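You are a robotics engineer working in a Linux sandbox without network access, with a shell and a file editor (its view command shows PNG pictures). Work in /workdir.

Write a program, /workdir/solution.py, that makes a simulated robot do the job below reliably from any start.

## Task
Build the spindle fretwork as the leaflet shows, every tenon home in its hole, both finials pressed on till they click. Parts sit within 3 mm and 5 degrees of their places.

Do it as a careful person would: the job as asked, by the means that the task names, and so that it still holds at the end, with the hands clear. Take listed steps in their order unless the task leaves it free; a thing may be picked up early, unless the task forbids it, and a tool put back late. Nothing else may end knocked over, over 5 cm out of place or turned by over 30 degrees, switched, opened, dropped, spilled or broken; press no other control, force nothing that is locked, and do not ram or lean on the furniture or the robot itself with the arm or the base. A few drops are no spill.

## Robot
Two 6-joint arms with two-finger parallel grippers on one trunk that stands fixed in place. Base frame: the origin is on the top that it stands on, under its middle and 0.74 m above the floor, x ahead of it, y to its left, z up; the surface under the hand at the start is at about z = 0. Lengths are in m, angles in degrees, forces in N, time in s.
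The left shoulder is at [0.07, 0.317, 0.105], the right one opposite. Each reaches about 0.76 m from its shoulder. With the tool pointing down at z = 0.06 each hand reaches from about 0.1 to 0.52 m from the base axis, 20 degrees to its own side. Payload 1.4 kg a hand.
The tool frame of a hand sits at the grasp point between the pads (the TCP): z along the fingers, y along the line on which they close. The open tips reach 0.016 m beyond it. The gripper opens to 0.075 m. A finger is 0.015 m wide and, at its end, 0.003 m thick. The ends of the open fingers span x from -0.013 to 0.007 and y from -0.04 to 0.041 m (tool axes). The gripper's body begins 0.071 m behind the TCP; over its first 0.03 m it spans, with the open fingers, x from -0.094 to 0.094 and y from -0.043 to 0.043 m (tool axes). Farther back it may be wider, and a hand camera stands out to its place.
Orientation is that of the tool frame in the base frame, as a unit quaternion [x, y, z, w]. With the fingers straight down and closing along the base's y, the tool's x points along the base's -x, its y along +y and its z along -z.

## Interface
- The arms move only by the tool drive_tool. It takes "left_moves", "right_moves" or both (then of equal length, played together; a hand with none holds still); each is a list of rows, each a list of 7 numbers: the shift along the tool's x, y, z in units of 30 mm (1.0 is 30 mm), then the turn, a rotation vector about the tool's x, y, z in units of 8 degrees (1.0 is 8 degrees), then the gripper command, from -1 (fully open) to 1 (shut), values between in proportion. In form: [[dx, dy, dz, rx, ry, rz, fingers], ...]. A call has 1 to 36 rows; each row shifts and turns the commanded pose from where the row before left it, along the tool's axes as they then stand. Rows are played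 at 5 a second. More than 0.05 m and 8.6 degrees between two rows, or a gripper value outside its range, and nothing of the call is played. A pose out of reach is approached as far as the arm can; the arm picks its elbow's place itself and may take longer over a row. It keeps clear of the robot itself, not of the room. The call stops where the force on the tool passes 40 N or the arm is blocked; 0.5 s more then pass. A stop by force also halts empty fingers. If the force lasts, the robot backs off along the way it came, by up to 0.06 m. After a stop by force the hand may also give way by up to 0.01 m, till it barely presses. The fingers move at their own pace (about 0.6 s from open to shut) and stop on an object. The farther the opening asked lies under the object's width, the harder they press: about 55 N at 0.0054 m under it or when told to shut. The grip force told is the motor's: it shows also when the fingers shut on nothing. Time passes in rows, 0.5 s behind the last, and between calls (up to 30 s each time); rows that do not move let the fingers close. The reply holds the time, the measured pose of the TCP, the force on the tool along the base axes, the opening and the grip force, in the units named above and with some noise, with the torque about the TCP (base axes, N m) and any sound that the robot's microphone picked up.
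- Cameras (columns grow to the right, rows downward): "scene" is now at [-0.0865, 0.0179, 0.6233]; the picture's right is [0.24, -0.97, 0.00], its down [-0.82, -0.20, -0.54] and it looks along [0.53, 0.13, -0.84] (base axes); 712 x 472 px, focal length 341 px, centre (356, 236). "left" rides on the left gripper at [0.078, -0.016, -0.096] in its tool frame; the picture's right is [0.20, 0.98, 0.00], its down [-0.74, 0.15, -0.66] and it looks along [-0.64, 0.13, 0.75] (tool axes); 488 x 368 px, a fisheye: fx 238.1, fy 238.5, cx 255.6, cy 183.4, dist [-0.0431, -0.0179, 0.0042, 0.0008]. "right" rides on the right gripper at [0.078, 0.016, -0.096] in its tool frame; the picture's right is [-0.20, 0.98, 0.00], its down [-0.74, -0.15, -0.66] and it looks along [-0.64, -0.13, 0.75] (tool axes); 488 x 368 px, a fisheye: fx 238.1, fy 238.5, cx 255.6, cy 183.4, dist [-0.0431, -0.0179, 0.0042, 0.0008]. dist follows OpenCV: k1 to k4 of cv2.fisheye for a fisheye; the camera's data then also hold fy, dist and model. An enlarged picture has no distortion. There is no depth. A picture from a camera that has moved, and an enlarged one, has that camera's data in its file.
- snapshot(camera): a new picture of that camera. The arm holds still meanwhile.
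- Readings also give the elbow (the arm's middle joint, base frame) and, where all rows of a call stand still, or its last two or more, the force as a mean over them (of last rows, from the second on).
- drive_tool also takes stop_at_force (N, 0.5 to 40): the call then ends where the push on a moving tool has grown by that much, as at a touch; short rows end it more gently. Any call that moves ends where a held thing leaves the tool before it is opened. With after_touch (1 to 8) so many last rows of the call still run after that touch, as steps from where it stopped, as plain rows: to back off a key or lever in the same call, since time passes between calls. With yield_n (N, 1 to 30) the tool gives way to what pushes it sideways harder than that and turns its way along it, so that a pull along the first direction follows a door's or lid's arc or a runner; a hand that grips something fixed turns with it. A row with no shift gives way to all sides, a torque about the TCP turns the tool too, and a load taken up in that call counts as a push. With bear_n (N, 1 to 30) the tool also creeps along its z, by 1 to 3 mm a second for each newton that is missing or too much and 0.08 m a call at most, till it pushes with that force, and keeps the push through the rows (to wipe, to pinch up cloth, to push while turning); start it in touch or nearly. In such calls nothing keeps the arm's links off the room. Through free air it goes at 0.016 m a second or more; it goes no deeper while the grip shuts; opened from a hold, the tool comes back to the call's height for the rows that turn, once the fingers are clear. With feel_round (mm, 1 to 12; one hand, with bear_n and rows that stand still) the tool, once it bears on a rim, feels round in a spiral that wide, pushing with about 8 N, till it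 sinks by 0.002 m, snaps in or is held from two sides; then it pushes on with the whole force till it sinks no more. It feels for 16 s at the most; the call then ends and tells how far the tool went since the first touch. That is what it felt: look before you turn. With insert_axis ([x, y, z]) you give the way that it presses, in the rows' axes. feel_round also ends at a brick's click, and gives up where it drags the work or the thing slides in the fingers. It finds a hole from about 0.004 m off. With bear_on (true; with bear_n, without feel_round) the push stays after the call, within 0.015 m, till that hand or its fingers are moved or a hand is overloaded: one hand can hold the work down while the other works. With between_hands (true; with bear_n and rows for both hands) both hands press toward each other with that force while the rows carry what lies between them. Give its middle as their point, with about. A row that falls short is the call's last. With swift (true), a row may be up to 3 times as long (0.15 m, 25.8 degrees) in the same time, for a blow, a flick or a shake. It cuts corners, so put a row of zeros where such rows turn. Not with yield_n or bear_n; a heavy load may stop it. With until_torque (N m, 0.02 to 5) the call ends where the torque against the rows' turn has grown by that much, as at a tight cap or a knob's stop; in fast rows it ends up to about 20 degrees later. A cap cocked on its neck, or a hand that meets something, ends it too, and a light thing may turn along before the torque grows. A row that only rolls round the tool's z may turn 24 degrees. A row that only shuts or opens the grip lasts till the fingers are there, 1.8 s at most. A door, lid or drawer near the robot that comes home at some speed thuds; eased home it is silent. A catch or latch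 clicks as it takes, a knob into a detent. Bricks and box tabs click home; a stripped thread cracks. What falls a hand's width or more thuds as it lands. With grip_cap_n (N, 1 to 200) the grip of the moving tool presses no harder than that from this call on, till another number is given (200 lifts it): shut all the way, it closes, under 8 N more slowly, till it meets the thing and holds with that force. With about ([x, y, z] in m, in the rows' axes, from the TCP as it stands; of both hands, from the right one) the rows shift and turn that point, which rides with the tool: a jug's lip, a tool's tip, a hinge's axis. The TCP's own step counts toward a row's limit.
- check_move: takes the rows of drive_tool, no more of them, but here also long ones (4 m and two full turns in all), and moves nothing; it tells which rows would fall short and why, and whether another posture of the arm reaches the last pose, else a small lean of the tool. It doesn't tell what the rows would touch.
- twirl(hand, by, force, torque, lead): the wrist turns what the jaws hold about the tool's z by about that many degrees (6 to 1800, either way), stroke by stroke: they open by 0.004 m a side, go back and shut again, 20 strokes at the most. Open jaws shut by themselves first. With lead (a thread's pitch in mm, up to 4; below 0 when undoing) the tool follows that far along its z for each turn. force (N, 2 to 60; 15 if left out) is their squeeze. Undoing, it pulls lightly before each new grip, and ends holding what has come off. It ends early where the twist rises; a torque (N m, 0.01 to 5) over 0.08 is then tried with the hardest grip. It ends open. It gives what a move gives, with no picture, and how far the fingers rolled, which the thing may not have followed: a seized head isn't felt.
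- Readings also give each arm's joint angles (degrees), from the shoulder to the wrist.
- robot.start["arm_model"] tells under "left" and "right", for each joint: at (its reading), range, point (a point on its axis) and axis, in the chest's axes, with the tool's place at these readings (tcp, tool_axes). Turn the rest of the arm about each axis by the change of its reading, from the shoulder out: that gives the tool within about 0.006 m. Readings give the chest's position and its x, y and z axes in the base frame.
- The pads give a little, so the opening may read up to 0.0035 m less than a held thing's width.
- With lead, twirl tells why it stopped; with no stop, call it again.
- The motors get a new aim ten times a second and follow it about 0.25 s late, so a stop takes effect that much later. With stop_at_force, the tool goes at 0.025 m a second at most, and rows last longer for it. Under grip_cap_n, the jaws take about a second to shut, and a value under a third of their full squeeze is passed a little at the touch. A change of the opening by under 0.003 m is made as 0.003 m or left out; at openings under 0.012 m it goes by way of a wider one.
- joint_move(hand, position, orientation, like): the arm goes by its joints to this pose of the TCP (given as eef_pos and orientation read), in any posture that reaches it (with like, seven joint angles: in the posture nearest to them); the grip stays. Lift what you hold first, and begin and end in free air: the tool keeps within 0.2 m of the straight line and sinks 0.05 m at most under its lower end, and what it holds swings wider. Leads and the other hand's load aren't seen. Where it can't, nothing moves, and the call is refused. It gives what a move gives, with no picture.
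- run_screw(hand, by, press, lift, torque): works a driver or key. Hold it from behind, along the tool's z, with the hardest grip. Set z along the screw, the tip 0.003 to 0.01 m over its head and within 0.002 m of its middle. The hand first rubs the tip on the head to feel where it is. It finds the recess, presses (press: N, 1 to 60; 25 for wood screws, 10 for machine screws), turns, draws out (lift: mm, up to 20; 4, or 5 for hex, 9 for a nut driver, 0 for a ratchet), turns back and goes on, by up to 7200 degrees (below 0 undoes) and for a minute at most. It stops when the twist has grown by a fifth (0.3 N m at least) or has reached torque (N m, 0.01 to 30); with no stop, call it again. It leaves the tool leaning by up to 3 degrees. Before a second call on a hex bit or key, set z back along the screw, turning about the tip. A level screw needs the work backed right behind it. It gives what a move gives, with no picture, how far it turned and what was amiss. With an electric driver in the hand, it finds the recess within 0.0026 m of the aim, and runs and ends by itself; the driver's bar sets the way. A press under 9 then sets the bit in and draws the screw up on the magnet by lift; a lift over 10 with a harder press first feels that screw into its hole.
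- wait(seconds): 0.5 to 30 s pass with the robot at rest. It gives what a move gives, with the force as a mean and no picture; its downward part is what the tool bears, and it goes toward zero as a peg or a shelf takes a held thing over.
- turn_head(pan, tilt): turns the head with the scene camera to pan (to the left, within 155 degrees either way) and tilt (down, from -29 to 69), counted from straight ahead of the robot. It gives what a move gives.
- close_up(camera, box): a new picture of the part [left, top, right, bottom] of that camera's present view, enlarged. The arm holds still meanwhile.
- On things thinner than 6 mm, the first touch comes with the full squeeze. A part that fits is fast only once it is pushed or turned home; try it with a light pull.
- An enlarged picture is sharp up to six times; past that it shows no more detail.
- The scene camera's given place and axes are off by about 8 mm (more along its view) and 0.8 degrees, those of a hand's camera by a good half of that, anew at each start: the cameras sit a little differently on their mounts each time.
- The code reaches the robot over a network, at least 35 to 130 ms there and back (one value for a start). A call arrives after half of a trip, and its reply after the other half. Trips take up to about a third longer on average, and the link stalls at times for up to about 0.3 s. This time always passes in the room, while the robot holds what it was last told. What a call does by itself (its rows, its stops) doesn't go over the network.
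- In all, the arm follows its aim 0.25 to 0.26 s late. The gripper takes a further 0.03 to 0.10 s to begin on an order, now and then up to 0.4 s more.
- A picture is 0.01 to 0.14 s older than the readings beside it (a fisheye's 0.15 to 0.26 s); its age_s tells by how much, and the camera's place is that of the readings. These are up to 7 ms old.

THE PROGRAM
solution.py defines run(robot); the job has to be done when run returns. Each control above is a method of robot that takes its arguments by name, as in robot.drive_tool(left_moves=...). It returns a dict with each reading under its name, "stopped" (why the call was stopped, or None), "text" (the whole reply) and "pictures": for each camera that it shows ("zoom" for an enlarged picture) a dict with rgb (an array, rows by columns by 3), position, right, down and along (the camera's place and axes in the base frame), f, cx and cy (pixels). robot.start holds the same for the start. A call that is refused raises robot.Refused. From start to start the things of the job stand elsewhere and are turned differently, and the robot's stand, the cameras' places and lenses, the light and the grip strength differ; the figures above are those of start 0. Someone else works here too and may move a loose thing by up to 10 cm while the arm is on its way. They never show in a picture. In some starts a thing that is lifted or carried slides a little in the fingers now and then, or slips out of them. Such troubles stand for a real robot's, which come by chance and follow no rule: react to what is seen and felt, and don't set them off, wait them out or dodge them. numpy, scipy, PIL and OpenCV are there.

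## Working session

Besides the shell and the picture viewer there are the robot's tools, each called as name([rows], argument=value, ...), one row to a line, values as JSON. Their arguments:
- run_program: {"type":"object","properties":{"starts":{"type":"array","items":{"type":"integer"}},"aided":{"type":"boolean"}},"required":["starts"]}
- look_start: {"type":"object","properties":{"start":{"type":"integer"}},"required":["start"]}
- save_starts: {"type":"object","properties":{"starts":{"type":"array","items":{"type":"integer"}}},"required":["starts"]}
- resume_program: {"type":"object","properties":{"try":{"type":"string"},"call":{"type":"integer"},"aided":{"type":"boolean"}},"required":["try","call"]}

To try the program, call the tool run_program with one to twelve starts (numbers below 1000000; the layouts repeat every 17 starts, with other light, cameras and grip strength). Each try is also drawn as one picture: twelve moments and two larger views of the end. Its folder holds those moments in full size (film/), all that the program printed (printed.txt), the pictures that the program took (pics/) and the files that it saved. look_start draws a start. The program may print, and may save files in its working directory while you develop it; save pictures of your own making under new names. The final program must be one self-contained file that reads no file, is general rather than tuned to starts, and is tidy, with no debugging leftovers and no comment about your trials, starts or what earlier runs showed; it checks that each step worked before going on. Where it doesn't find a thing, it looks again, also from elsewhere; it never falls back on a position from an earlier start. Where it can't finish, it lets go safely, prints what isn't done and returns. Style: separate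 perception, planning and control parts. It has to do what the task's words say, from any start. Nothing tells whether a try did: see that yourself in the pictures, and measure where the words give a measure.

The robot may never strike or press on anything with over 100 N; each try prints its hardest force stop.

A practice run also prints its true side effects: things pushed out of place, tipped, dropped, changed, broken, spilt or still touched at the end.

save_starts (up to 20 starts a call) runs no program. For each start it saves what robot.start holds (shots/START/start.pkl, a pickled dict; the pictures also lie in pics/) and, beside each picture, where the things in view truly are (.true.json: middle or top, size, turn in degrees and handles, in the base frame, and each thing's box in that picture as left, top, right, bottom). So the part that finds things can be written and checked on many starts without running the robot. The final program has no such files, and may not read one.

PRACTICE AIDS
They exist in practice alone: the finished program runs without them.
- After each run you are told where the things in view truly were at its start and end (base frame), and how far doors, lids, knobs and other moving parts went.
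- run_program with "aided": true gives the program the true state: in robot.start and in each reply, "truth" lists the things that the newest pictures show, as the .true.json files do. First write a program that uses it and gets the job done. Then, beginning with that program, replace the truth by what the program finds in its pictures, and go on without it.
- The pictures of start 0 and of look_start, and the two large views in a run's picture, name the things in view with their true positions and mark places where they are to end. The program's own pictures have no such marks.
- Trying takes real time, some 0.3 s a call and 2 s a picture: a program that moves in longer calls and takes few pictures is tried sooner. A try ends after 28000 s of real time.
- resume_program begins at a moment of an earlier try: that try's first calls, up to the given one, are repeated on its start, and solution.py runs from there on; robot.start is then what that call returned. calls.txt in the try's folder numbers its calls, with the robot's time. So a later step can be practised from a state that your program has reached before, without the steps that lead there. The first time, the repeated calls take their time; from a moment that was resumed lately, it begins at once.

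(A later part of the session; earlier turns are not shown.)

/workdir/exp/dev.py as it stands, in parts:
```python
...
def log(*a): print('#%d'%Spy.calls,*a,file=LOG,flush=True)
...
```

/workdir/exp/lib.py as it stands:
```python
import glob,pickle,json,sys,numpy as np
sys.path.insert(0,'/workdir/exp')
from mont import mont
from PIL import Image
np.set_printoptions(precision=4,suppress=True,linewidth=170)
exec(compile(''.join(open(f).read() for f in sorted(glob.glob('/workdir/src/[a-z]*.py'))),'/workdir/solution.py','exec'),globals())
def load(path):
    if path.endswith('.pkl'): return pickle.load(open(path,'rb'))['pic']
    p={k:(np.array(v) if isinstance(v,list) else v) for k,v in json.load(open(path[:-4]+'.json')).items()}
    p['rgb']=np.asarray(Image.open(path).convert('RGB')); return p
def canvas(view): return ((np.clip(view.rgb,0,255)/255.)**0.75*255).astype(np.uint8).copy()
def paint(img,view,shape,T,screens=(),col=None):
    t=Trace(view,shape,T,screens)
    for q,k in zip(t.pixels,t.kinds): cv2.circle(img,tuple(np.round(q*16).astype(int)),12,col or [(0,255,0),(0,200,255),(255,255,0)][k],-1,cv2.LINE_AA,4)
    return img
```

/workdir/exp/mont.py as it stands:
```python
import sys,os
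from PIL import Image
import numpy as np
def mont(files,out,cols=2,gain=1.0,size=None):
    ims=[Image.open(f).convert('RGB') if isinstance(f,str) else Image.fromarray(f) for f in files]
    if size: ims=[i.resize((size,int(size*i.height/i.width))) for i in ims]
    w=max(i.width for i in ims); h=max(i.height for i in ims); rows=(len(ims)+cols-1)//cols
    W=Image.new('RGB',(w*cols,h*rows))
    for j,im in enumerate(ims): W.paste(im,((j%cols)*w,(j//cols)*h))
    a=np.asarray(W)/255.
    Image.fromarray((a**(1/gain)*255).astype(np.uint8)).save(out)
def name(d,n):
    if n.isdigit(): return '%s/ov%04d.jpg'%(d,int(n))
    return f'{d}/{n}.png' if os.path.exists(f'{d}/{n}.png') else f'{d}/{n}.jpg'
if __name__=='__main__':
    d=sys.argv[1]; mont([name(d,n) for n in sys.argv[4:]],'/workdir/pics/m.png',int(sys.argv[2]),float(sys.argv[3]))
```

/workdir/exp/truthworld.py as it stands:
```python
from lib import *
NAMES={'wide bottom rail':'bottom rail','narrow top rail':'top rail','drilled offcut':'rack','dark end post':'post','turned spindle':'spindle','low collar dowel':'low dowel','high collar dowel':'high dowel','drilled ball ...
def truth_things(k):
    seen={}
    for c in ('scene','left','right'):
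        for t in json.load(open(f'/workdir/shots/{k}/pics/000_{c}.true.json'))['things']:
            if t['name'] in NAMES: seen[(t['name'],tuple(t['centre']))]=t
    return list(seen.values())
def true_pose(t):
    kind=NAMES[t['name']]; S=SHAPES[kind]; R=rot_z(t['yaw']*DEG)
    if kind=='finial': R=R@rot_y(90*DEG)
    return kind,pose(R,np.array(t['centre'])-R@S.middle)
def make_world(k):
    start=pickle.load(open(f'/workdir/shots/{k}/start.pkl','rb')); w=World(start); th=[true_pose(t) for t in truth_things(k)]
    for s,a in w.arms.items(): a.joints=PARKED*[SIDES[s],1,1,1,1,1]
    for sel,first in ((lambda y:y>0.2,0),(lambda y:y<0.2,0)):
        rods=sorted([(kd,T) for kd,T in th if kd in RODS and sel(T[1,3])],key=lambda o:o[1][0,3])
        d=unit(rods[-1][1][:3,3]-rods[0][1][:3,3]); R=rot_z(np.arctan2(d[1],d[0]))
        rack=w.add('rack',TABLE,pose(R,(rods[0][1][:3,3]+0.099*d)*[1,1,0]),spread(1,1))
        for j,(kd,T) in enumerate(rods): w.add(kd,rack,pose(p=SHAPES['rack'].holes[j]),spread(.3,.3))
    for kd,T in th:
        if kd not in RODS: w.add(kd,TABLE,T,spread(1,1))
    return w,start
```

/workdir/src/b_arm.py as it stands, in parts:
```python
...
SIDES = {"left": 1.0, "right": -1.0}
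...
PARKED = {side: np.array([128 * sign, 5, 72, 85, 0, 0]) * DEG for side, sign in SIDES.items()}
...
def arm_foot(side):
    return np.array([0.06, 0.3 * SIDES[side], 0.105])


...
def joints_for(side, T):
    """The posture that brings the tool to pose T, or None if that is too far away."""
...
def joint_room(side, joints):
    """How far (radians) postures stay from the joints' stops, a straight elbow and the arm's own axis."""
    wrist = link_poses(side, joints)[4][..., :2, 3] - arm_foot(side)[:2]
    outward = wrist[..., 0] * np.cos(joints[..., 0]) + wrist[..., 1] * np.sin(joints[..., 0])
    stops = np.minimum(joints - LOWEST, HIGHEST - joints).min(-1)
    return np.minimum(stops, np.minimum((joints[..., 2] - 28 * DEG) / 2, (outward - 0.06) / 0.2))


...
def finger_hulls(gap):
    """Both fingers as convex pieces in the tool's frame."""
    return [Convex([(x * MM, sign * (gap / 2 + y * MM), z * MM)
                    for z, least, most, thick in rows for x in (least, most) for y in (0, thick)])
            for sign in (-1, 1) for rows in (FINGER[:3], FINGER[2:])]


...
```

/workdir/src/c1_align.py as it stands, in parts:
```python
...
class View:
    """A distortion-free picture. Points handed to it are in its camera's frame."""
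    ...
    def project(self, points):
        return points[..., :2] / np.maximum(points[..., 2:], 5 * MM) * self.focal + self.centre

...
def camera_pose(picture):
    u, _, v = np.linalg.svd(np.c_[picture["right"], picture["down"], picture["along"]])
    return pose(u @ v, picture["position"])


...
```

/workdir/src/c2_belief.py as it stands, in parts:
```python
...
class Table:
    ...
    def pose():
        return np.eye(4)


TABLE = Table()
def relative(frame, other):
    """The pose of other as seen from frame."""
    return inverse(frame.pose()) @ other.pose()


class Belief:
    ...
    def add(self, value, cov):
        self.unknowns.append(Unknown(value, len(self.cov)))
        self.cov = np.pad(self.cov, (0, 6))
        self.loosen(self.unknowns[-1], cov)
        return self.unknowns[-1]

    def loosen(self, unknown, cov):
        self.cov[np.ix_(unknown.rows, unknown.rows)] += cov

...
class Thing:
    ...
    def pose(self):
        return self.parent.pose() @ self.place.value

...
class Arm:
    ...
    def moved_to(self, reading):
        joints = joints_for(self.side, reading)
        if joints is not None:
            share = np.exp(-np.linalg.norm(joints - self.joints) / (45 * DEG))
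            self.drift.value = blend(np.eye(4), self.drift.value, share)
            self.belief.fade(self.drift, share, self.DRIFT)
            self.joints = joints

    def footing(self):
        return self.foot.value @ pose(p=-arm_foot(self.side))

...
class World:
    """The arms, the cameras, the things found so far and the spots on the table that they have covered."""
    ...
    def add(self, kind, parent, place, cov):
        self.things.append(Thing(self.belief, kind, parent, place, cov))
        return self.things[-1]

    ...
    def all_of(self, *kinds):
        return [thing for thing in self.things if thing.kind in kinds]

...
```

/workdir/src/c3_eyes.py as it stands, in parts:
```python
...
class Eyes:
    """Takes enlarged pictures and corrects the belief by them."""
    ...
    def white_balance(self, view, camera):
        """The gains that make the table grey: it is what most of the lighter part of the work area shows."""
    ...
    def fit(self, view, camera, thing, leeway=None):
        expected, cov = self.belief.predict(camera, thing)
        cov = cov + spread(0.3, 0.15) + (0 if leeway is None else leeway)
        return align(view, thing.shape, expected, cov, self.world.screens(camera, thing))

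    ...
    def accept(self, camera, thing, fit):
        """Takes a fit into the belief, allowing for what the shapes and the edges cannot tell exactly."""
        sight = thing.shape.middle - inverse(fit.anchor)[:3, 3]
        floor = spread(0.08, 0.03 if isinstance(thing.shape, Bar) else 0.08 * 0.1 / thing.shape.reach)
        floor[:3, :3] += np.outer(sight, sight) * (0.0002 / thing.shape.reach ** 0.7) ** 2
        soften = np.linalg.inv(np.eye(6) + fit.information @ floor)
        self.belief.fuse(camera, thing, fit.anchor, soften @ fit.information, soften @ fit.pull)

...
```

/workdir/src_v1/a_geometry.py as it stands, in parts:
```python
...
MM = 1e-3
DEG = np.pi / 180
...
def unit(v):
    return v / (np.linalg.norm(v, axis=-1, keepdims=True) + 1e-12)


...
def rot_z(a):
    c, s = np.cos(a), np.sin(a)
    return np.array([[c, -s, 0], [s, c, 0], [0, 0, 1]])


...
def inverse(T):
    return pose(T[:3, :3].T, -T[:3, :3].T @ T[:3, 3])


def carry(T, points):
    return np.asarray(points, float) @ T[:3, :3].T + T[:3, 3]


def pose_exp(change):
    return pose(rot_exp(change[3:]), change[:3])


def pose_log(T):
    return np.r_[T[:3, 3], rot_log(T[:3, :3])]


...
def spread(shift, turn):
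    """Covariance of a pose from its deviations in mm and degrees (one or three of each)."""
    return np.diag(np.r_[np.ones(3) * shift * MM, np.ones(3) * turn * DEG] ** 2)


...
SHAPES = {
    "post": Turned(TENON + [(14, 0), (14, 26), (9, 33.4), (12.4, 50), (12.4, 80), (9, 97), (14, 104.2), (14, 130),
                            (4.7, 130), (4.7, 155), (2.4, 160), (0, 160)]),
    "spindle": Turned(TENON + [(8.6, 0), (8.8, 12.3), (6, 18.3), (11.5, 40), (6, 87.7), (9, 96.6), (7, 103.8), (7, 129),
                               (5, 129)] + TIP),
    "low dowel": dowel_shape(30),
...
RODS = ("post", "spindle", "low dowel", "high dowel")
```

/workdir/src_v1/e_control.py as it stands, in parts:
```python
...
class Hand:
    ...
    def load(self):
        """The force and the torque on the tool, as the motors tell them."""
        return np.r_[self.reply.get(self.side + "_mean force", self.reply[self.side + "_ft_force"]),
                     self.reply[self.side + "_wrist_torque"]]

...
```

```bash
cd /workdir; cat > exp/k8.py <<'E'
from truthworld import *
import sys
from scipy.optimize import least_squares
np.set_printoptions(precision=1,suppress=True,linewidth=200)
for k in map(int,sys.argv[2:]):
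    d=f'/workdir/runs/{sys.argv[1]}_start{k}'
    start=pickle.load(open(f'/workdir/shots/{k}/start.pkl','rb')); w=World(start); th=[true_pose(t) for t in truth_things(k)]
    for s,a in w.arms.items(): a.joints=PARKED[s]
    for sel in ((lambda y:y>0.2),(lambda y:y<0.2)):
        rods=sorted([(kd,T) for kd,T in th if kd in RODS and sel(T[1,3])],key=lambda o:o[1][0,3])
        dd=unit(rods[-1][1][:3,3]-rods[0][1][:3,3]); R=rot_z(np.arctan2(dd[1],dd[0]))
        rack=w.add('rack',TABLE,pose(R,(rods[0][1][:3,3]+0.099*dd)*[1,1,0]),spread((.4,.4,.05),(.02,.02,.3)))
        for j,(kd,T) in enumerate(rods): w.add(kd,rack,pose(p=SHAPES['rack'].holes[j]),spread(.3,.3))
    for kd,T in th:
        if kd not in RODS: w.add(kd,TABLE,T,spread((.3,.3,.05),(.02,.02,.3)))
    for s in SIDES:
        w.belief.loosen(w.cameras[s].mount,spread((4,4,12),.6)); w.belief.loosen(w.arms[s].foot,spread(5,.6)); w.belief.loosen(w.arms[s].offsets,np.eye(6)*(2*DEG)**2)
    w.belief.loosen(w.cameras['scene'].mount,spread((8,8,15),.8))
    eyes=Eyes(None,w); print('== start',k)
    for f in sorted(glob.glob(d+'/pics/*_zoom.png')):
        p=load(f)
        if p['rgb'].shape[1]==712:
            cam=w.cameras['scene']
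            if p['f']>1500: continue
        else:
            if p['f']>420: continue
            c=camera_pose(p); opts=[]
            for s in SIDES:
                j=joints_for(s,c@inverse(w.cameras[s].told))
                if j is not None and joint_room(s,j)>-.02: opts.append(s)
            n=int(f[-12:-9])-3
            names=[l.split()[2] for l in open(d+'/log.txt') if l.startswith('#%d '%n) and l.split()[1] in('fit','try')]
            if not names: continue
            s={'l':'left','r':'right'}[names[0]]; cam=w.cameras[s]; w.arms[s].moved_to(c@inverse(cam.told))
        if cam.balance is None: cam.balance=eyes.white_balance(View(p,np.ones(3)),cam)
        v=View(p,cam.balance); out=[]
        for b in w.all_of('bottom rail','top rail','rack'):
            ft=eyes.fit(v,cam,b)
            if ft.in_sight and ft.quality>.7 and ft.edges>40:
                dl=pose_log(inverse(relative(cam,b))@ft.T); out.append('%s q%.2f s%.0f d%.1f/%.1f'%(b.kind[:4],ft.quality,ft.surprise,np.linalg.norm(dl[:3])/MM,np.linalg.norm(dl[3:])/DEG)); eyes.accept(cam,b,ft)
        if out and cam.name!='scene': print(f[-12:-9],cam.name,out[0])
    sd=np.sqrt(np.diag(w.belief.cov)); U=np.repeat([MM,DEG],3)
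    c=w.cameras['scene']; print('scene',pose_log(inverse(c.told)@c.mount.value)/U)
    for s in SIDES:
        a=w.arms[s]; c=w.cameras[s]
        print(s,'off',a.offsets.value/DEG,sd[a.offsets.rows]/DEG,'\n   foot',pose_log(a.footing()@pose(p=arm_foot(s)))/U-np.r_[arm_foot(s)/MM,0,0,0],sd[a.foot.rows]/U,'\n   mount',pose_log(inverse(c.told)@c.mount.value)/U,sd[c.mount.rows]/U)
E
OMP_NUM_THREADS=1 python3 exp/k8.py 021 0 1 3 7
```

```text
== start 0
027 right rack q0.78 s0 d15.7/2.2
029 right bott q0.81 s66 d32.1/3.4
scene [-14.   -2.9  -5.2   0.6   1.2   0.5]
left off [0. 0. 0. 0. 0. 0.] [2.7 2.7 2.7 2.7 2.7 2.7] 
   foot [0. 0. 0. 0. 0. 0.] [5.1 5.1 5.1 0.6 0.6 0.6] 
   mount [0. 0. 0. 0. 0. 0.] [ 5.   5.  13.   0.7  0.7  0.7]
right off [-3.1  1.7 -6.2  5.8 -1.3 -2.3] [0.8 0.7 1.1 0.8 0.4 0.6] 
   foot [-4.7 -9.5 -3.9 -1.7 -2.  -0.1] [3.9 2.5 3.9 0.5 0.4 0.6] 
   mount [ 1.5 -9.5 17.5  0.1 -0.8  2.1] [2.  3.7 3.3 0.3 0.5 0.5]
== start 1
037 left bott q0.99 s6 d23.1/5.1
039 left rack q0.78 s5 d20.2/0.6
scene [ 0.3 -7.8 10.3 -0.1  0.1  0.1]
left off [-0.1 -0.1 -0.5 -2.9  0.3 -5.3] [0.8 0.7 1.5 1.1 0.3 0.9] 
   foot [-4.8 -3.9 -1.5  0.2 -0.1 -0. ] [4.3 4.3 4.3 0.5 0.5 0.6] 
   mount [-6.4 -2.7 -8.3 -0.1  0.2  0.1] [2.7 4.2 3.5 0.4 0.5 0.6]
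right off [0. 0. 0. 0. 0. 0.] [2.7 2.7 2.7 2.7 2.7 2.7] 
   foot [0. 0. 0. 0. 0. 0.] [5.1 5.1 5.1 0.6 0.6 0.6] 
   mount [0. 0. 0. 0. 0. 0.] [ 5.   5.  13.   0.7  0.7  0.7]
== start 3
035 left bott q0.96 s3 d13.0/4.1
037 left top  q0.99 s14 d28.5/3.7
040 left bott q0.99 s13 d11.8/1.0
045 left top  q0.99 s1 d2.5/0.1
052 left top  q0.98 s2 d1.6/0.3
053 left top  q0.98 s1 d0.2/0.1
054 left top  q0.98 s0 d0.1/0.1
060 left bott q1.00 s1 d0.9/0.3
061 left bott q0.99 s1 d0.1/0.1
073 left rack q0.93 s1 d1.2/0.2
scene [ 6.5  2.4 -3.9 -0.7  0.4 -0.6]
left off [-0.   0.5  0.3  2.3 -0.1 -2.2] [0.6 0.3 0.9 0.6 0.2 0.6] 
   foot [10.7  1.9  0.7  0.  -0.7  0. ] [0.9 1.  3.7 0.1 0.2 0.6] 
   mount [ 2.8 -4.8  5.3  0.6 -0.9  1.4] [1.5 3.2 1.4 0.2 0.4 0.5]
right off [0. 0. 0. 0. 0. 0.] [2.7 2.7 2.7 2.7 2.7 2.7] 
   foot [0. 0. 0. 0. 0. 0.] [5.1 5.1 5.1 0.6 0.6 0.6] 
   mount [0. 0. 0. 0. 0. 0.] [ 5.   5.  13.   0.7  0.7  0.7]
== start 7
034 right bott q0.99 s1 d7.9/3.0
036 right rack q0.77 s1 d8.4/1.3
051 left rack q0.95 s1 d18.7/2.2
053 left bott q0.99 s4 d15.8/0.2
scene [  4.5  -1.  -21.1  -0.4  -0.4  -0.4]
left off [ 0.1  0.5 -1.1 -1.   0.6 -1.1] [0.9 0.7 1.6 1.1 0.3 0.9] 
   foot [-3.9  1.6  1.2  0.3 -0.3  0. ] [4.3 3.3 4.2 0.3 0.4 0.6] 
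   mount [  0.7   0.3 -18.2  -0.1   0.1  -0.1] [4.  4.1 6.4 0.5 0.6 0.6]
right off [-0.7  0.3 -0.1  1.6 -0.5  2.3] [0.7 0.6 1.5 1.  0.2 0.8] 
   foot [-0.4 -1.   0.3 -0.  -0.1 -0. ] [4.6 4.2 4.2 0.3 0.5 0.6] 
   mount [-0.7 -0.2  2.2 -0.2  0.   0.3] [3.2 4.1 4.  0.4 0.5 0.5]
```

```bash
cd /workdir; python3 - <<'E'
import pickle,numpy as np
np.set_printoptions(precision=4,suppress=True,linewidth=200)
for k in range(17):
    s=pickle.load(open(f'shots/{k}/start.pkl','rb'))
    m=s['arm_model']['left']
    if k==0: print(list(s.keys())); print(m)
    j=m['joints'] if 'joints' in m else None
    print(k,s['chest position'],np.array(s['chest axes']).ravel(),j and [np.array(x['point']) for x in j[:2]], s['left_eef_pos'], s['head pan, tilt'])
E
sed -i "s/n=int(f\[-12:-9\])-3/n=closeups[files.index(f)]/; s/for f in sorted(glob.glob(d+'\/pics\/\*_zoom.png')):/files=sorted(glob.glob(d+'\/pics\/*_zoom.png')); closeups=[int(l.split()[0]) for l in open(d+'\/calls.txt') if 'close_up' in l]\n    for f in files:/; s/if p\['f'\]>420: continue/if p['f']>620: continue/" exp/k8.py; OMP_NUM_THREADS=1 python3 exp/k8.py 021 0 1 3 7
```

```text
['stopped', 'text', 'clock', 'left_eef_pos', 'left_orientation', 'left_ft_force', 'left_wrist_torque', 'left_finger_gap', 'left_grip_force', 'left_joint angles', 'left_elbow', 'right_eef_pos', 'right_orientation', 'right_ft_force', 'right_wrist_torque', 'right_finger_gap', 'right_grip_force', 'right_joint angles', 'right_elbow', 'chest position', 'chest axes', 'head pan, tilt', 'pictures', 'arm_model']
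{'at': [-58.98, 1.06, 0.0, 100.43, 78.25, 90.2, -58.82], 'range': [[-148.0, 173.0], [-88.0, 118.0], [0.0, 0.0], [2.0, 175.0], [-88.0, 88.0], [2.0, 178.0], [-118.0, 118.0]], 'point': [[0.06, 0.3, -0.0409], [0.0703, 0.3171, 0.0], [0.0703, 0.3171, 0.0], [0.0728, 0.3213, 0.264], [0.2027, 0.5373, 0.274], [0.2232, 0.5715, 0.2002], [0.2029, 0.5378, 0.1647]], 'axis': [[0.0, 0.0, -1.0], [-0.857, 0.5153, 0.0], [0.0, 0.0, 0.0], [-0.857, 0.5153, 0.0], [-0.857, 0.5153, 0.0], [0.5153, 0.857, 0.0045], [0.0007, -0.0057, 1.0]], 'slides': [False, False, False, False, False, False, False], 'tcp': [0.1588, 0.5384, 0.0337], 'tool_axes': [[-1.0, -0.0028, 0.0007], [-0.0028, 1.0, 0.0057], [-0.0007, 0.0057, -1.0]]}
0 [-0.0, 0.0001, 0.105] [1. 0. 0. 0. 1. 0. 0. 0. 1.] None [0.159, 0.5383, 0.1386] [13.7, 57.0]
1 [0.0, 0.0, 0.1051] [1. 0. 0. 0. 1. 0. 0. 0. 1.] None [0.3874, 0.2199, 0.1321] [10.9, 61.4]
2 [0.0, 0.0001, 0.1051] [1. 0. 0. 0. 1. 0. 0. 0. 1.] None [0.1586, 0.5389, 0.1315] [25.8, 53.7]
3 [-0.0002, 0.0, 0.105] [1. 0. 0. 0. 1. 0. 0. 0. 1.] None [0.3991, 0.2978, 0.1182] [24.1, 57.8]
4 [0.0001, -0.0, 0.1049] [1. 0. 0. 0. 1. 0. 0. 0. 1.] None [0.1594, 0.5384, 0.1326] [32.7, 57.8]
5 [0.0, -0.0, 0.1048] [1. 0. 0. 0. 1. 0. 0. 0. 1.] None [0.3994, 0.2975, 0.1143] [14.6, 52.8]
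6 [-0.0002, -0.0, 0.1049] [1. 0. 0. 0. 1. 0. 0. 0. 1.] None [0.1575, 0.5376, 0.1262] [16.5, 54.8]
7 [0.0001, 0.0001, 0.1052] [1. 0. 0. 0. 1. 0. 0. 0. 1.] None [0.3877, 0.2196, 0.1315] [-2.4, 61.1]
8 [0.0, -0.0001, 0.105] [1. 0. 0. 0. 1. 0. 0. 0. 1.] None [0.1578, 0.5347, 0.1356] [10.3, 57.2]
9 [-0.0, 0.0002, 0.1049] [1. 0. 0. 0. 1. 0. 0. 0. 1.] None [0.3975, 0.298, 0.1238] [34.4, 58.9]
10 [-0.0001, 0.0, 0.105] [1. 0. 0. 0. 1. 0. 0. 0. 1.] None [0.3881, 0.2197, 0.1365] [4.5, 58.0]
11 [0.0, 0.0001, 0.105] [1. 0. 0. 0. 1. 0. 0. 0. 1.] None [0.1593, 0.5385, 0.1318] [7.0, 52.4]
12 [0.0, 0.0001, 0.1049] [1. 0. 0. 0. 1. 0. 0. 0. 1.] None [0.3888, 0.2193, 0.1315] [18.3, 56.1]
13 [-0.0002, 0.0001, 0.105] [1. 0. 0. 0. 1. 0. 0. 0. 1.] None [0.189, 0.6196, 0.1164] [4.8, 50.7]
14 [0.0001, 0.0001, 0.1049] [1. 0. 0. 0. 1. 0. 0. 0. 1.] None [0.1585, 0.5342, 0.1284] [10.0, 48.6]
15 [-0.0001, -0.0, 0.1051] [1. 0. 0. 0. 1. 0. 0. 0. 1.] None [0.3986, 0.2975, 0.1315] [25.8, 47.6]
16 [-0.0001, -0.0001, 0.105] [1. 0. 0. 0. 1. 0. 0. 0. 1.] None [0.1588, 0.5386, 0.1312] [24.5, 58.4]
== start 0
027 right rack q0.78 s0 d15.7/2.2
029 right bott q0.81 s66 d32.1/3.4
032 right bott q1.00 s81 d38.4/1.7
034 right rack q0.99 s18 d7.8/0.7
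037 right bott q0.98 s14 d6.5/0.7
039 right rack q0.82 s9 d6.4/0.4
042 right rack q0.81 s8 d8.2/0.6
048 left rack q0.77 s11 d14.3/4.0
050 left rack q0.73 s19 d24.8/1.1
053 left bott q0.96 s48 d15.0/1.2
055 left rack q0.83 s2 d3.0/0.4
058 left bott q0.92 s19 d10.8/0.6
060 left bott q1.00 s27 d8.5/0.4
063 left rack q0.98 s7 d2.8/0.5
scene [-11.5  -4.7  -4.9   0.5   1.    0.5]
left off [-0.   1.2 -3.7  1.4 -0.7 -1.5] [0.6 0.3 0.8 0.5 0.2 0.6] 
   foot [-2.3 -1.7  5.9  0.2 -0.5 -0. ] [1.  1.1 2.7 0.1 0.2 0.6] 
   mount [  3.1 -13.4   3.9   0.1  -0.2  -0.3] [1.5 2.6 1.  0.1 0.4 0.4]
right off [ 0.5  0.6 -1.6  2.3  1.2 -0.6] [0.6 0.3 0.7 0.5 0.1 0.5] 
   foot [ 7.5  3.2 -1.7  0.1 -1.2  0.1] [2.2 1.7 3.4 0.3 0.2 0.6] 
   mount [ 2.1 -8.1 -7.8  0.  -1.8  1.7] [1.5 2.9 1.3 0.2 0.3 0.4]
== start 1
032 left bott q0.91 s10 d33.2/5.9
034 left rack q0.81 s3 d6.3/0.8
037 left bott q0.99 s5 d9.7/0.5
039 left rack q0.71 s7 d5.8/0.6
042 left rack q0.92 s1 d2.4/0.2
044 left rack q0.92 s2 d2.0/0.1
047 left rack q0.95 s1 d1.0/0.2
050 left rack q0.93 s9 d1.8/0.7
scene [-0.2 -8.2 10.2 -0.2  0.1  0.1]
left off [ 0.6  0.6 -0.5 -3.4  0.7 -5. ] [0.6 0.3 0.9 0.6 0.2 0.7] 
   foot [-15.6   1.7  -1.1   0.4  -0.4   0. ] [1.  0.9 3.4 0.1 0.2 0.6] 
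   mount [-6.2  1.1  0.2 -0.1 -0.   0.1] [1.6 2.7 0.8 0.1 0.4 0.5]
right off [0. 0. 0. 0. 0. 0.] [2.7 2.7 2.7 2.7 2.7 2.7] 
   foot [0. 0. 0. 0. 0. 0.] [5.1 5.1 5.1 0.6 0.6 0.6] 
   mount [0. 0. 0. 0. 0. 0.] [ 5.   5.  13.   0.7  0.7  0.7]
== start 3
035 left bott q0.96 s3 d13.0/4.1
037 left top  q0.99 s14 d28.5/3.7
040 left bott q0.99 s13 d11.8/1.0
042 left rack q0.89 s3 d2.5/0.5
045 left top  q0.99 s3 d3.2/0.2
052 left top  q0.98 s2 d1.3/0.2
053 left top  q0.98 s0 d0.2/0.1
054 left top  q0.98 s0 d0.1/0.0
059 left rack q0.95 s1 d0.6/0.2
060 left bott q1.00 s1 d0.2/0.1
061 left bott q0.99 s0 d0.1/0.1
073 left rack q0.93 s1 d1.0/0.1
079 left bott q0.97 s2 d0.4/0.2
084 left rack q0.93 s3 d1.4/0.4
087 left top  q0.99 s5 d2.3/0.4
089 left rack q0.98 s1 d0.4/0.2
091 left rack q0.93 s2 d1.5/0.2
093 left rack q0.95 s2 d0.5/0.2
099 right rack q0.86 s1 d18.8/1.2
101 right bott q0.99 s14 d12.5/0.7
103 right rack q0.76 s41 d27.6/1.3
106 right rack q0.78 s6 d9.0/0.9
108 right bott q0.97 s3 d2.9/0.1
110 right rack q0.83 s5 d4.4/0.4
112 right top  q0.99 s1 d1.7/0.3
115 right top  q0.99 s3 d1.6/0.3
117 right top  q0.99 s1 d1.4/0.2
scene [ 6.2  2.8 -4.1 -0.7  0.4 -0.6]
left off [-0.2  0.7 -0.1  2.6 -0.2 -2.2] [0.6 0.3 0.7 0.5 0.1 0.6] 
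   foot [10.4  1.8 -0.9  0.1 -0.9 -0. ] [0.8 0.8 2.5 0.1 0.2 0.6] 
   mount [ 3.6 -4.7  5.4  0.6 -0.9  1.2] [1.4 2.1 0.9 0.1 0.4 0.5]
right off [-1.3 -0.8  1.2  0.4 -1.4 -1. ] [0.6 0.4 0.8 0.6 0.2 0.4] 
   foot [ 0.2  1.2  4.1 -0.9  0.1 -0.1] [1.9 1.6 3.3 0.2 0.2 0.6] 
   mount [-2.6 -2.6 -5.  -0.   0.3  0.1] [1.4 2.1 1.  0.2 0.3 0.3]
== start 7
029 right rack q0.84 s1 d10.3/3.7
031 right rack q0.94 s3 d11.2/0.7
034 right bott q0.99 s1 d3.4/0.6
036 right rack q0.87 s1 d2.2/0.2
039 right rack q0.95 s1 d1.2/0.1
041 right rack q0.86 s2 d2.5/0.2
044 right rack q0.99 s2 d0.9/0.4
046 right rack q0.95 s8 d1.8/0.4
051 left rack q0.95 s1 d18.7/2.2
053 left bott q0.99 s5 d16.2/0.3
056 left rack q0.79 s1 d2.8/0.2
058 left rack q0.94 s2 d1.9/0.3
061 left rack q0.87 s2 d2.8/0.2
063 left rack q0.97 s1 d1.3/0.2
066 left rack q0.97 s5 d2.2/0.4
scene [  4.3  -0.9 -21.3  -0.4  -0.4  -0.4]
left off [ 0.2  0.1 -0.5 -1.3  0.7 -0.9] [0.6 0.3 0.8 0.6 0.2 0.7] 
   foot [-5.7  1.3 -0.3  0.3 -0.2  0. ] [1.2 1.2 3.5 0.2 0.2 0.6] 
   mount [ -1.1   3.1 -17.3  -0.1   0.2  -0.1] [1.7 2.9 1.  0.1 0.4 0.5]
right off [-0.3  0.   0.5  1.4 -0.4  2.9] [0.6 0.3 0.8 0.5 0.1 0.7] 
   foot [ 5.9 -3.9  0.5 -0.2 -0.5 -0. ] [1.4 1.1 3.5 0.2 0.2 0.6] 
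   mount [ 1.  -0.5 -0.9 -0.1  0.1  0.4] [1.7 3.1 1.3 0.2 0.4 0.5]
```

```bash
cd /workdir; cat > exp/k9.py <<'E'
from lib import *
np.set_printoptions(precision=1,suppress=True,linewidth=200)
for k in range(17):
    s=pickle.load(open(f'/workdir/shots/{k}/start.pkl','rb')); out=[]
    for side in SIDES:
        a=np.array(s[side+'_joint angles']); T=pose(Rotation.from_quat(s[side+'_orientation']).as_matrix(),s[side+'_eef_pos'])
        q=joints_for(side,T)/DEG
        out+=[q-np.array([-a[0],a[1],a[3],a[4],90-a[5],-a[6]]),np.array(s['arm_model'][side]['point'][0])/MM]
    print(k,*out)
E
python3 exp/k9.py; grep -E "fit [lr]" runs/021_start0/log.txt | cut -c1-80 | head -60
```

```text
0 [-0.1 -0.1  0.1 -0.1  0.  -0.1] [ 60.  300.  -40.9] [ 0.4  0.1 -0.1  0.  -0.4  0.6] [  60.  -300.   -40.9]
1 [ 0.   0.  -0.   0.   0.1  0.2] [ 60.  300.  -40.9] [ 0.4  0.  -0.  -0.  -0.4  0.7] [  60.  -300.   -40.9]
2 [-0.  -0.  -0.  -0.  -0.1 -0.1] [ 60.  300.  -40.9] [ 0.4  0.1 -0.1  0.  -0.2  0.8] [  60.  -300.   -40.9]
3 [ 0.1 -0.  -0.   0.   0.  -0. ] [ 60.  300.  -40.9] [ 0.4 -0.1  0.1 -0.  -0.4  0.6] [  60.  -300.   -40.9]
4 [ 0.  -0.1  0.1 -0.1  0.1 -0. ] [ 60.  300.  -40.9] [ 0.6  0.  -0.1  0.  -0.2  0.8] [  60.  -300.   -40.9]
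5 [ 0.   0.   0.  -0.1  0.  -0.1] [ 60.  300.  -40.9] [ 0.5 -0.1  0.1 -0.2 -0.4  0.7] [  60.  -300.   -40.9]
6 [ 0.   0.  -0.  -0.  -0.1  0. ] [ 60.  300.  -40.9] [ 0.5  0.  -0.  -0.  -0.4  0.7] [  60.  -300.   -40.9]
7 [-0. -0.  0. -0.  0.  0.] [ 60.  300.  -40.9] [ 0.5 -0.1  0.1 -0.1 -0.5  0.2] [  60.  -300.   -40.9]
8 [-0.1 -0.   0.1 -0.1 -0.1 -0. ] [ 60.  300.  -40.9] [ 0.4  0.  -0.  -0.  -0.4  0.6] [  60.  -300.   -40.9]
9 [-0.   0.1 -0.1  0.1  0.   0. ] [ 60.  300.  -40.9] [ 0.4 -0.  -0.   0.  -0.3  0.8] [  60.  -300.   -40.9]
10 [ 0.   0.  -0.   0.1  0.   0. ] [ 60.  300.  -40.9] [ 0.2 -0.  -0.   0.  -0.4  0.3] [  60.  -300.   -40.9]
11 [ 0.  -0.1  0.  -0.1 -0.  -0. ] [ 60.  300.  -40.9] [ 0.6 -0.1  0.  -0.1 -0.2  1.4] [  60.  -300.   -40.9]
12 [-0.  -0.  -0.  -0.   0.   0.1] [ 60.  300.  -40.9] [ 0.4  0.  -0.   0.1 -0.4  0.7] [  60.  -300.   -40.9]
13 [ 0.   0.1 -0.1  0.1 -0.  -0.1] [ 60.  300.  -40.9] [ 0.4  0.1 -0.1  0.1 -0.4 -0.4] [  60.  -300.   -40.9]
14 [-0.  -0.   0.1 -0.   0.  -0.1] [ 60.  300.  -40.9] [ 0.4  0.1 -0.2  0.1 -0.2  0.9] [  60.  -300.   -40.9]
15 [ 0.  -0.1 -0.  -0.1  0.   0. ] [ 60.  300.  -40.9] [ 0.5  0.  -0.  -0.  -0.2  0.8] [  60.  -300.   -40.9]
16 [-0.1  0.  -0.   0.  -0.   0. ] [ 60.  300.  -40.9] [ 0.4 -0.1  0.1 -0.1 -0.4  0.8] [  60.  -300.   -40.9]
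#20    fit r rack q0.96 n64 s2 d16.7/1.3 
#20    fit r bottom rail q0.87 n126 s2 d0.9/0.2 
#20    fit r top rail q0.73 n96 s1 d0.3/0.1 
#20    fit r rack q0.91 n40 s1 d0.4/0.1 
#22    fit r bottom rail q0.82 n138 s9 d11.5/1.2 
#22    fit r top rail q0.98 n140 s1 d0.9/0.3 
#22    fit r rack q0.86 n39 s1 d0.3/0.1 
#24    fit r top rail q0.98 n160 s2 d4.3/0.6 
#24    fit r bottom rail q1.00 n110 s2 d0.6/0.1 
#26    fit r rack q0.99 n64 s1 d1.6/0.2 
#26    fit r bottom rail q0.83 n122 s0 d0.2/0.0 
#26    fit r top rail q0.88 n111 s0 d0.1/0.1 
#26    fit r rack q0.88 n32 s1 d0.3/0.0 
#28    fit r bottom rail q0.98 n177 s1 d1.9/0.3 
#28    fit r top rail q0.98 n148 s1 d0.3/0.0 
#28    fit r rack q0.94 n48 s1 d0.3/0.0 
#28    fit r rack q0.88 n25 s1 d0.3/0.0 
#30    fit r top rail q0.99 n148 s1 d1.0/0.2 
#30    fit r bottom rail q0.78 n114 s0 d0.3/0.0 
#30    fit r rack q0.83 n39 s0 d0.2/0.1 
#32    fit r rack q0.99 n78 s1 d1.0/0.3 
#36    fit l bottom rail q0.90 n176 s6 d8.0/3.0 
#36    fit l top rail q0.98 n151 s4 d1.2/0.3 
#36    fit l rack q0.88 n37 s2 d0.4/0.1 
#36    fit l rack q0.94 n45 s2 d0.2/0.2 
#38    fit l rack q0.95 n64 s1 d3.9/0.5 
#38    fit l bottom rail q0.98 n58 s3 d1.3/0.2 
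#38    fit l top rail q0.99 n51 s1 d0.3/0.1 
#40    fit l top rail q0.94 n168 s9 d5.9/0.7 
#40    fit l bottom rail q1.00 n76 s1 d0.6/0.1 
#40    fit l rack q0.95 n39 s1 d0.2/0.1 
#42    fit l bottom rail q0.92 n176 s1 d1.2/0.1 
#42    fit l top rail q0.96 n151 s3 d1.0/0.0 
#42    fit l rack q0.79 n44 s2 d0.5/0.1 
#42    fit l rack q0.95 n43 s1 d0.2/0.1 
#44    fit l rack q0.93 n67 s6 d2.8/0.4 
#44    fit l bottom rail q0.95 n89 s5 d1.9/0.2 
#44    fit l top rail q0.93 n98 s6 d1.1/0.1 
#46    fit l top rail q0.90 n168 s3 d2.5/0.4 
#46    fit l bottom rail q1.00 n58 s3 d0.7/0.2 
#48    fit l rack q0.97 n88 s3 d1.6/0.3 
```

```bash
cd /workdir; cat > exp/k10.py <<'E'
from lib import *
ims=[]
for k,side,m,n in ((7,'left',[-1.1,3.1,-17.3,-.1,.2,-.1],'053'),(3,'left',[3.6,-4.7,5.4,.6,-.9,1.2],'035'),(1,'left',[-6.2,1.1,.2,-.1,0,.1],'032')):
    start=pickle.load(open(f'/workdir/shots/{k}/start.pkl','rb')); w=World(start); c=w.cameras[side]
    p=load(f'/workdir/runs/021_start{k}/pics/{n}_zoom.png'); v=View(p,np.ones(3)); img=cv2.resize(canvas(v),None,fx=2,fy=2,interpolation=cv2.INTER_CUBIC)
    for M,col in ((c.told,(255,0,0)),(c.told@pose_exp(np.array(m)*np.repeat([MM,DEG],3)),(0,255,0))):
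        for h in finger_hulls(0.075):
            px=v.project(carry(inverse(M),h.corners))*2+.5
            cv2.polylines(img,[cv2.convexHull(np.round(px*16).astype(np.int32))],True,col,1,cv2.LINE_AA,4)
    ims.append(img[560:,150:850])
mont(ims,'/workdir/pics/m.png',3)
E
python3 exp/k10.py
```

```text
(no output)
```

View /workdir/pics/m.png

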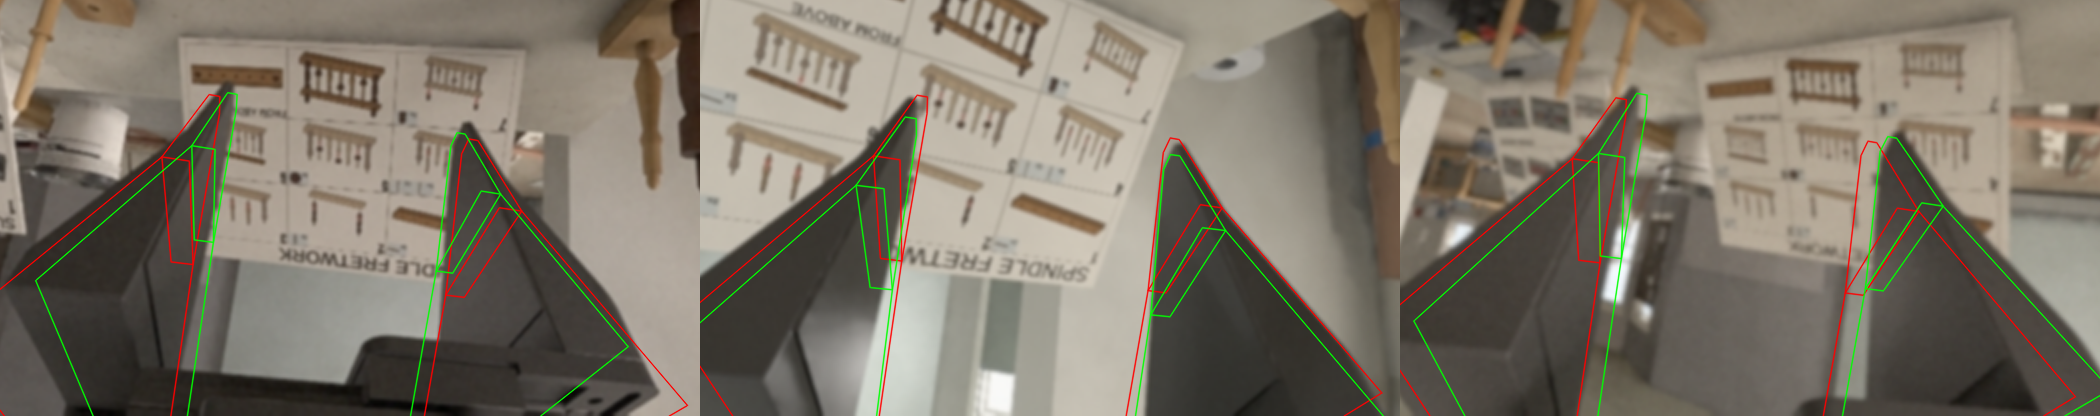

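```bash
cd /workdir; cat > exp/k11.py <<'E'
from lib import *
def pin(p,f=700,box=(-.55,-.25,.45,.55)):
    W,H=int((box[2]-box[0])*f),int((box[3]-box[1])*f); u,v=np.meshgrid(np.arange(W)/f+box[0],np.arange(H)/f+box[1])
    r=np.hypot(u,v)+1e-9; a=np.arctan(r); o=a*(1+sum(k*a**(2*n+2) for n,k in enumerate(p['dist'])))/r
    rgb=cv2.remap(p['rgb'],(u*o*p['f']+p['cx']).astype(np.float32),(v*o*p['fy']+p['cy']).astype(np.float32),cv2.INTER_CUBIC)
    return dict(p,rgb=rgb,f=f,cx=-box[0]*f,cy=-box[1]*f)
if __name__=='__main__':
    ims=[]
    for k,side in ((0,'left'),(1,'left'),(5,'left'),(0,'right'),(3,'right'),(7,'right')):
        start=pickle.load(open(f'/workdir/shots/{k}/start.pkl','rb')); w=World(start); c=w.cameras[side]
        v=View(pin(start['pictures'][side],box=(-.55,-.25,.45,.55) if side=='left' else (-.45,-.25,.55,.55)),np.ones(3)); img=canvas(v)
        for h in finger_hulls(0.075):
            for q in v.project(carry(inverse(c.told),h.corners)): cv2.circle(img,tuple(np.round(q).astype(int)),2,(255,0,0),-1)
        ims.append(img)
    mont(ims,'/workdir/pics/m.png',3)
E
python3 exp/k11.py
```

```text
(no output)
```

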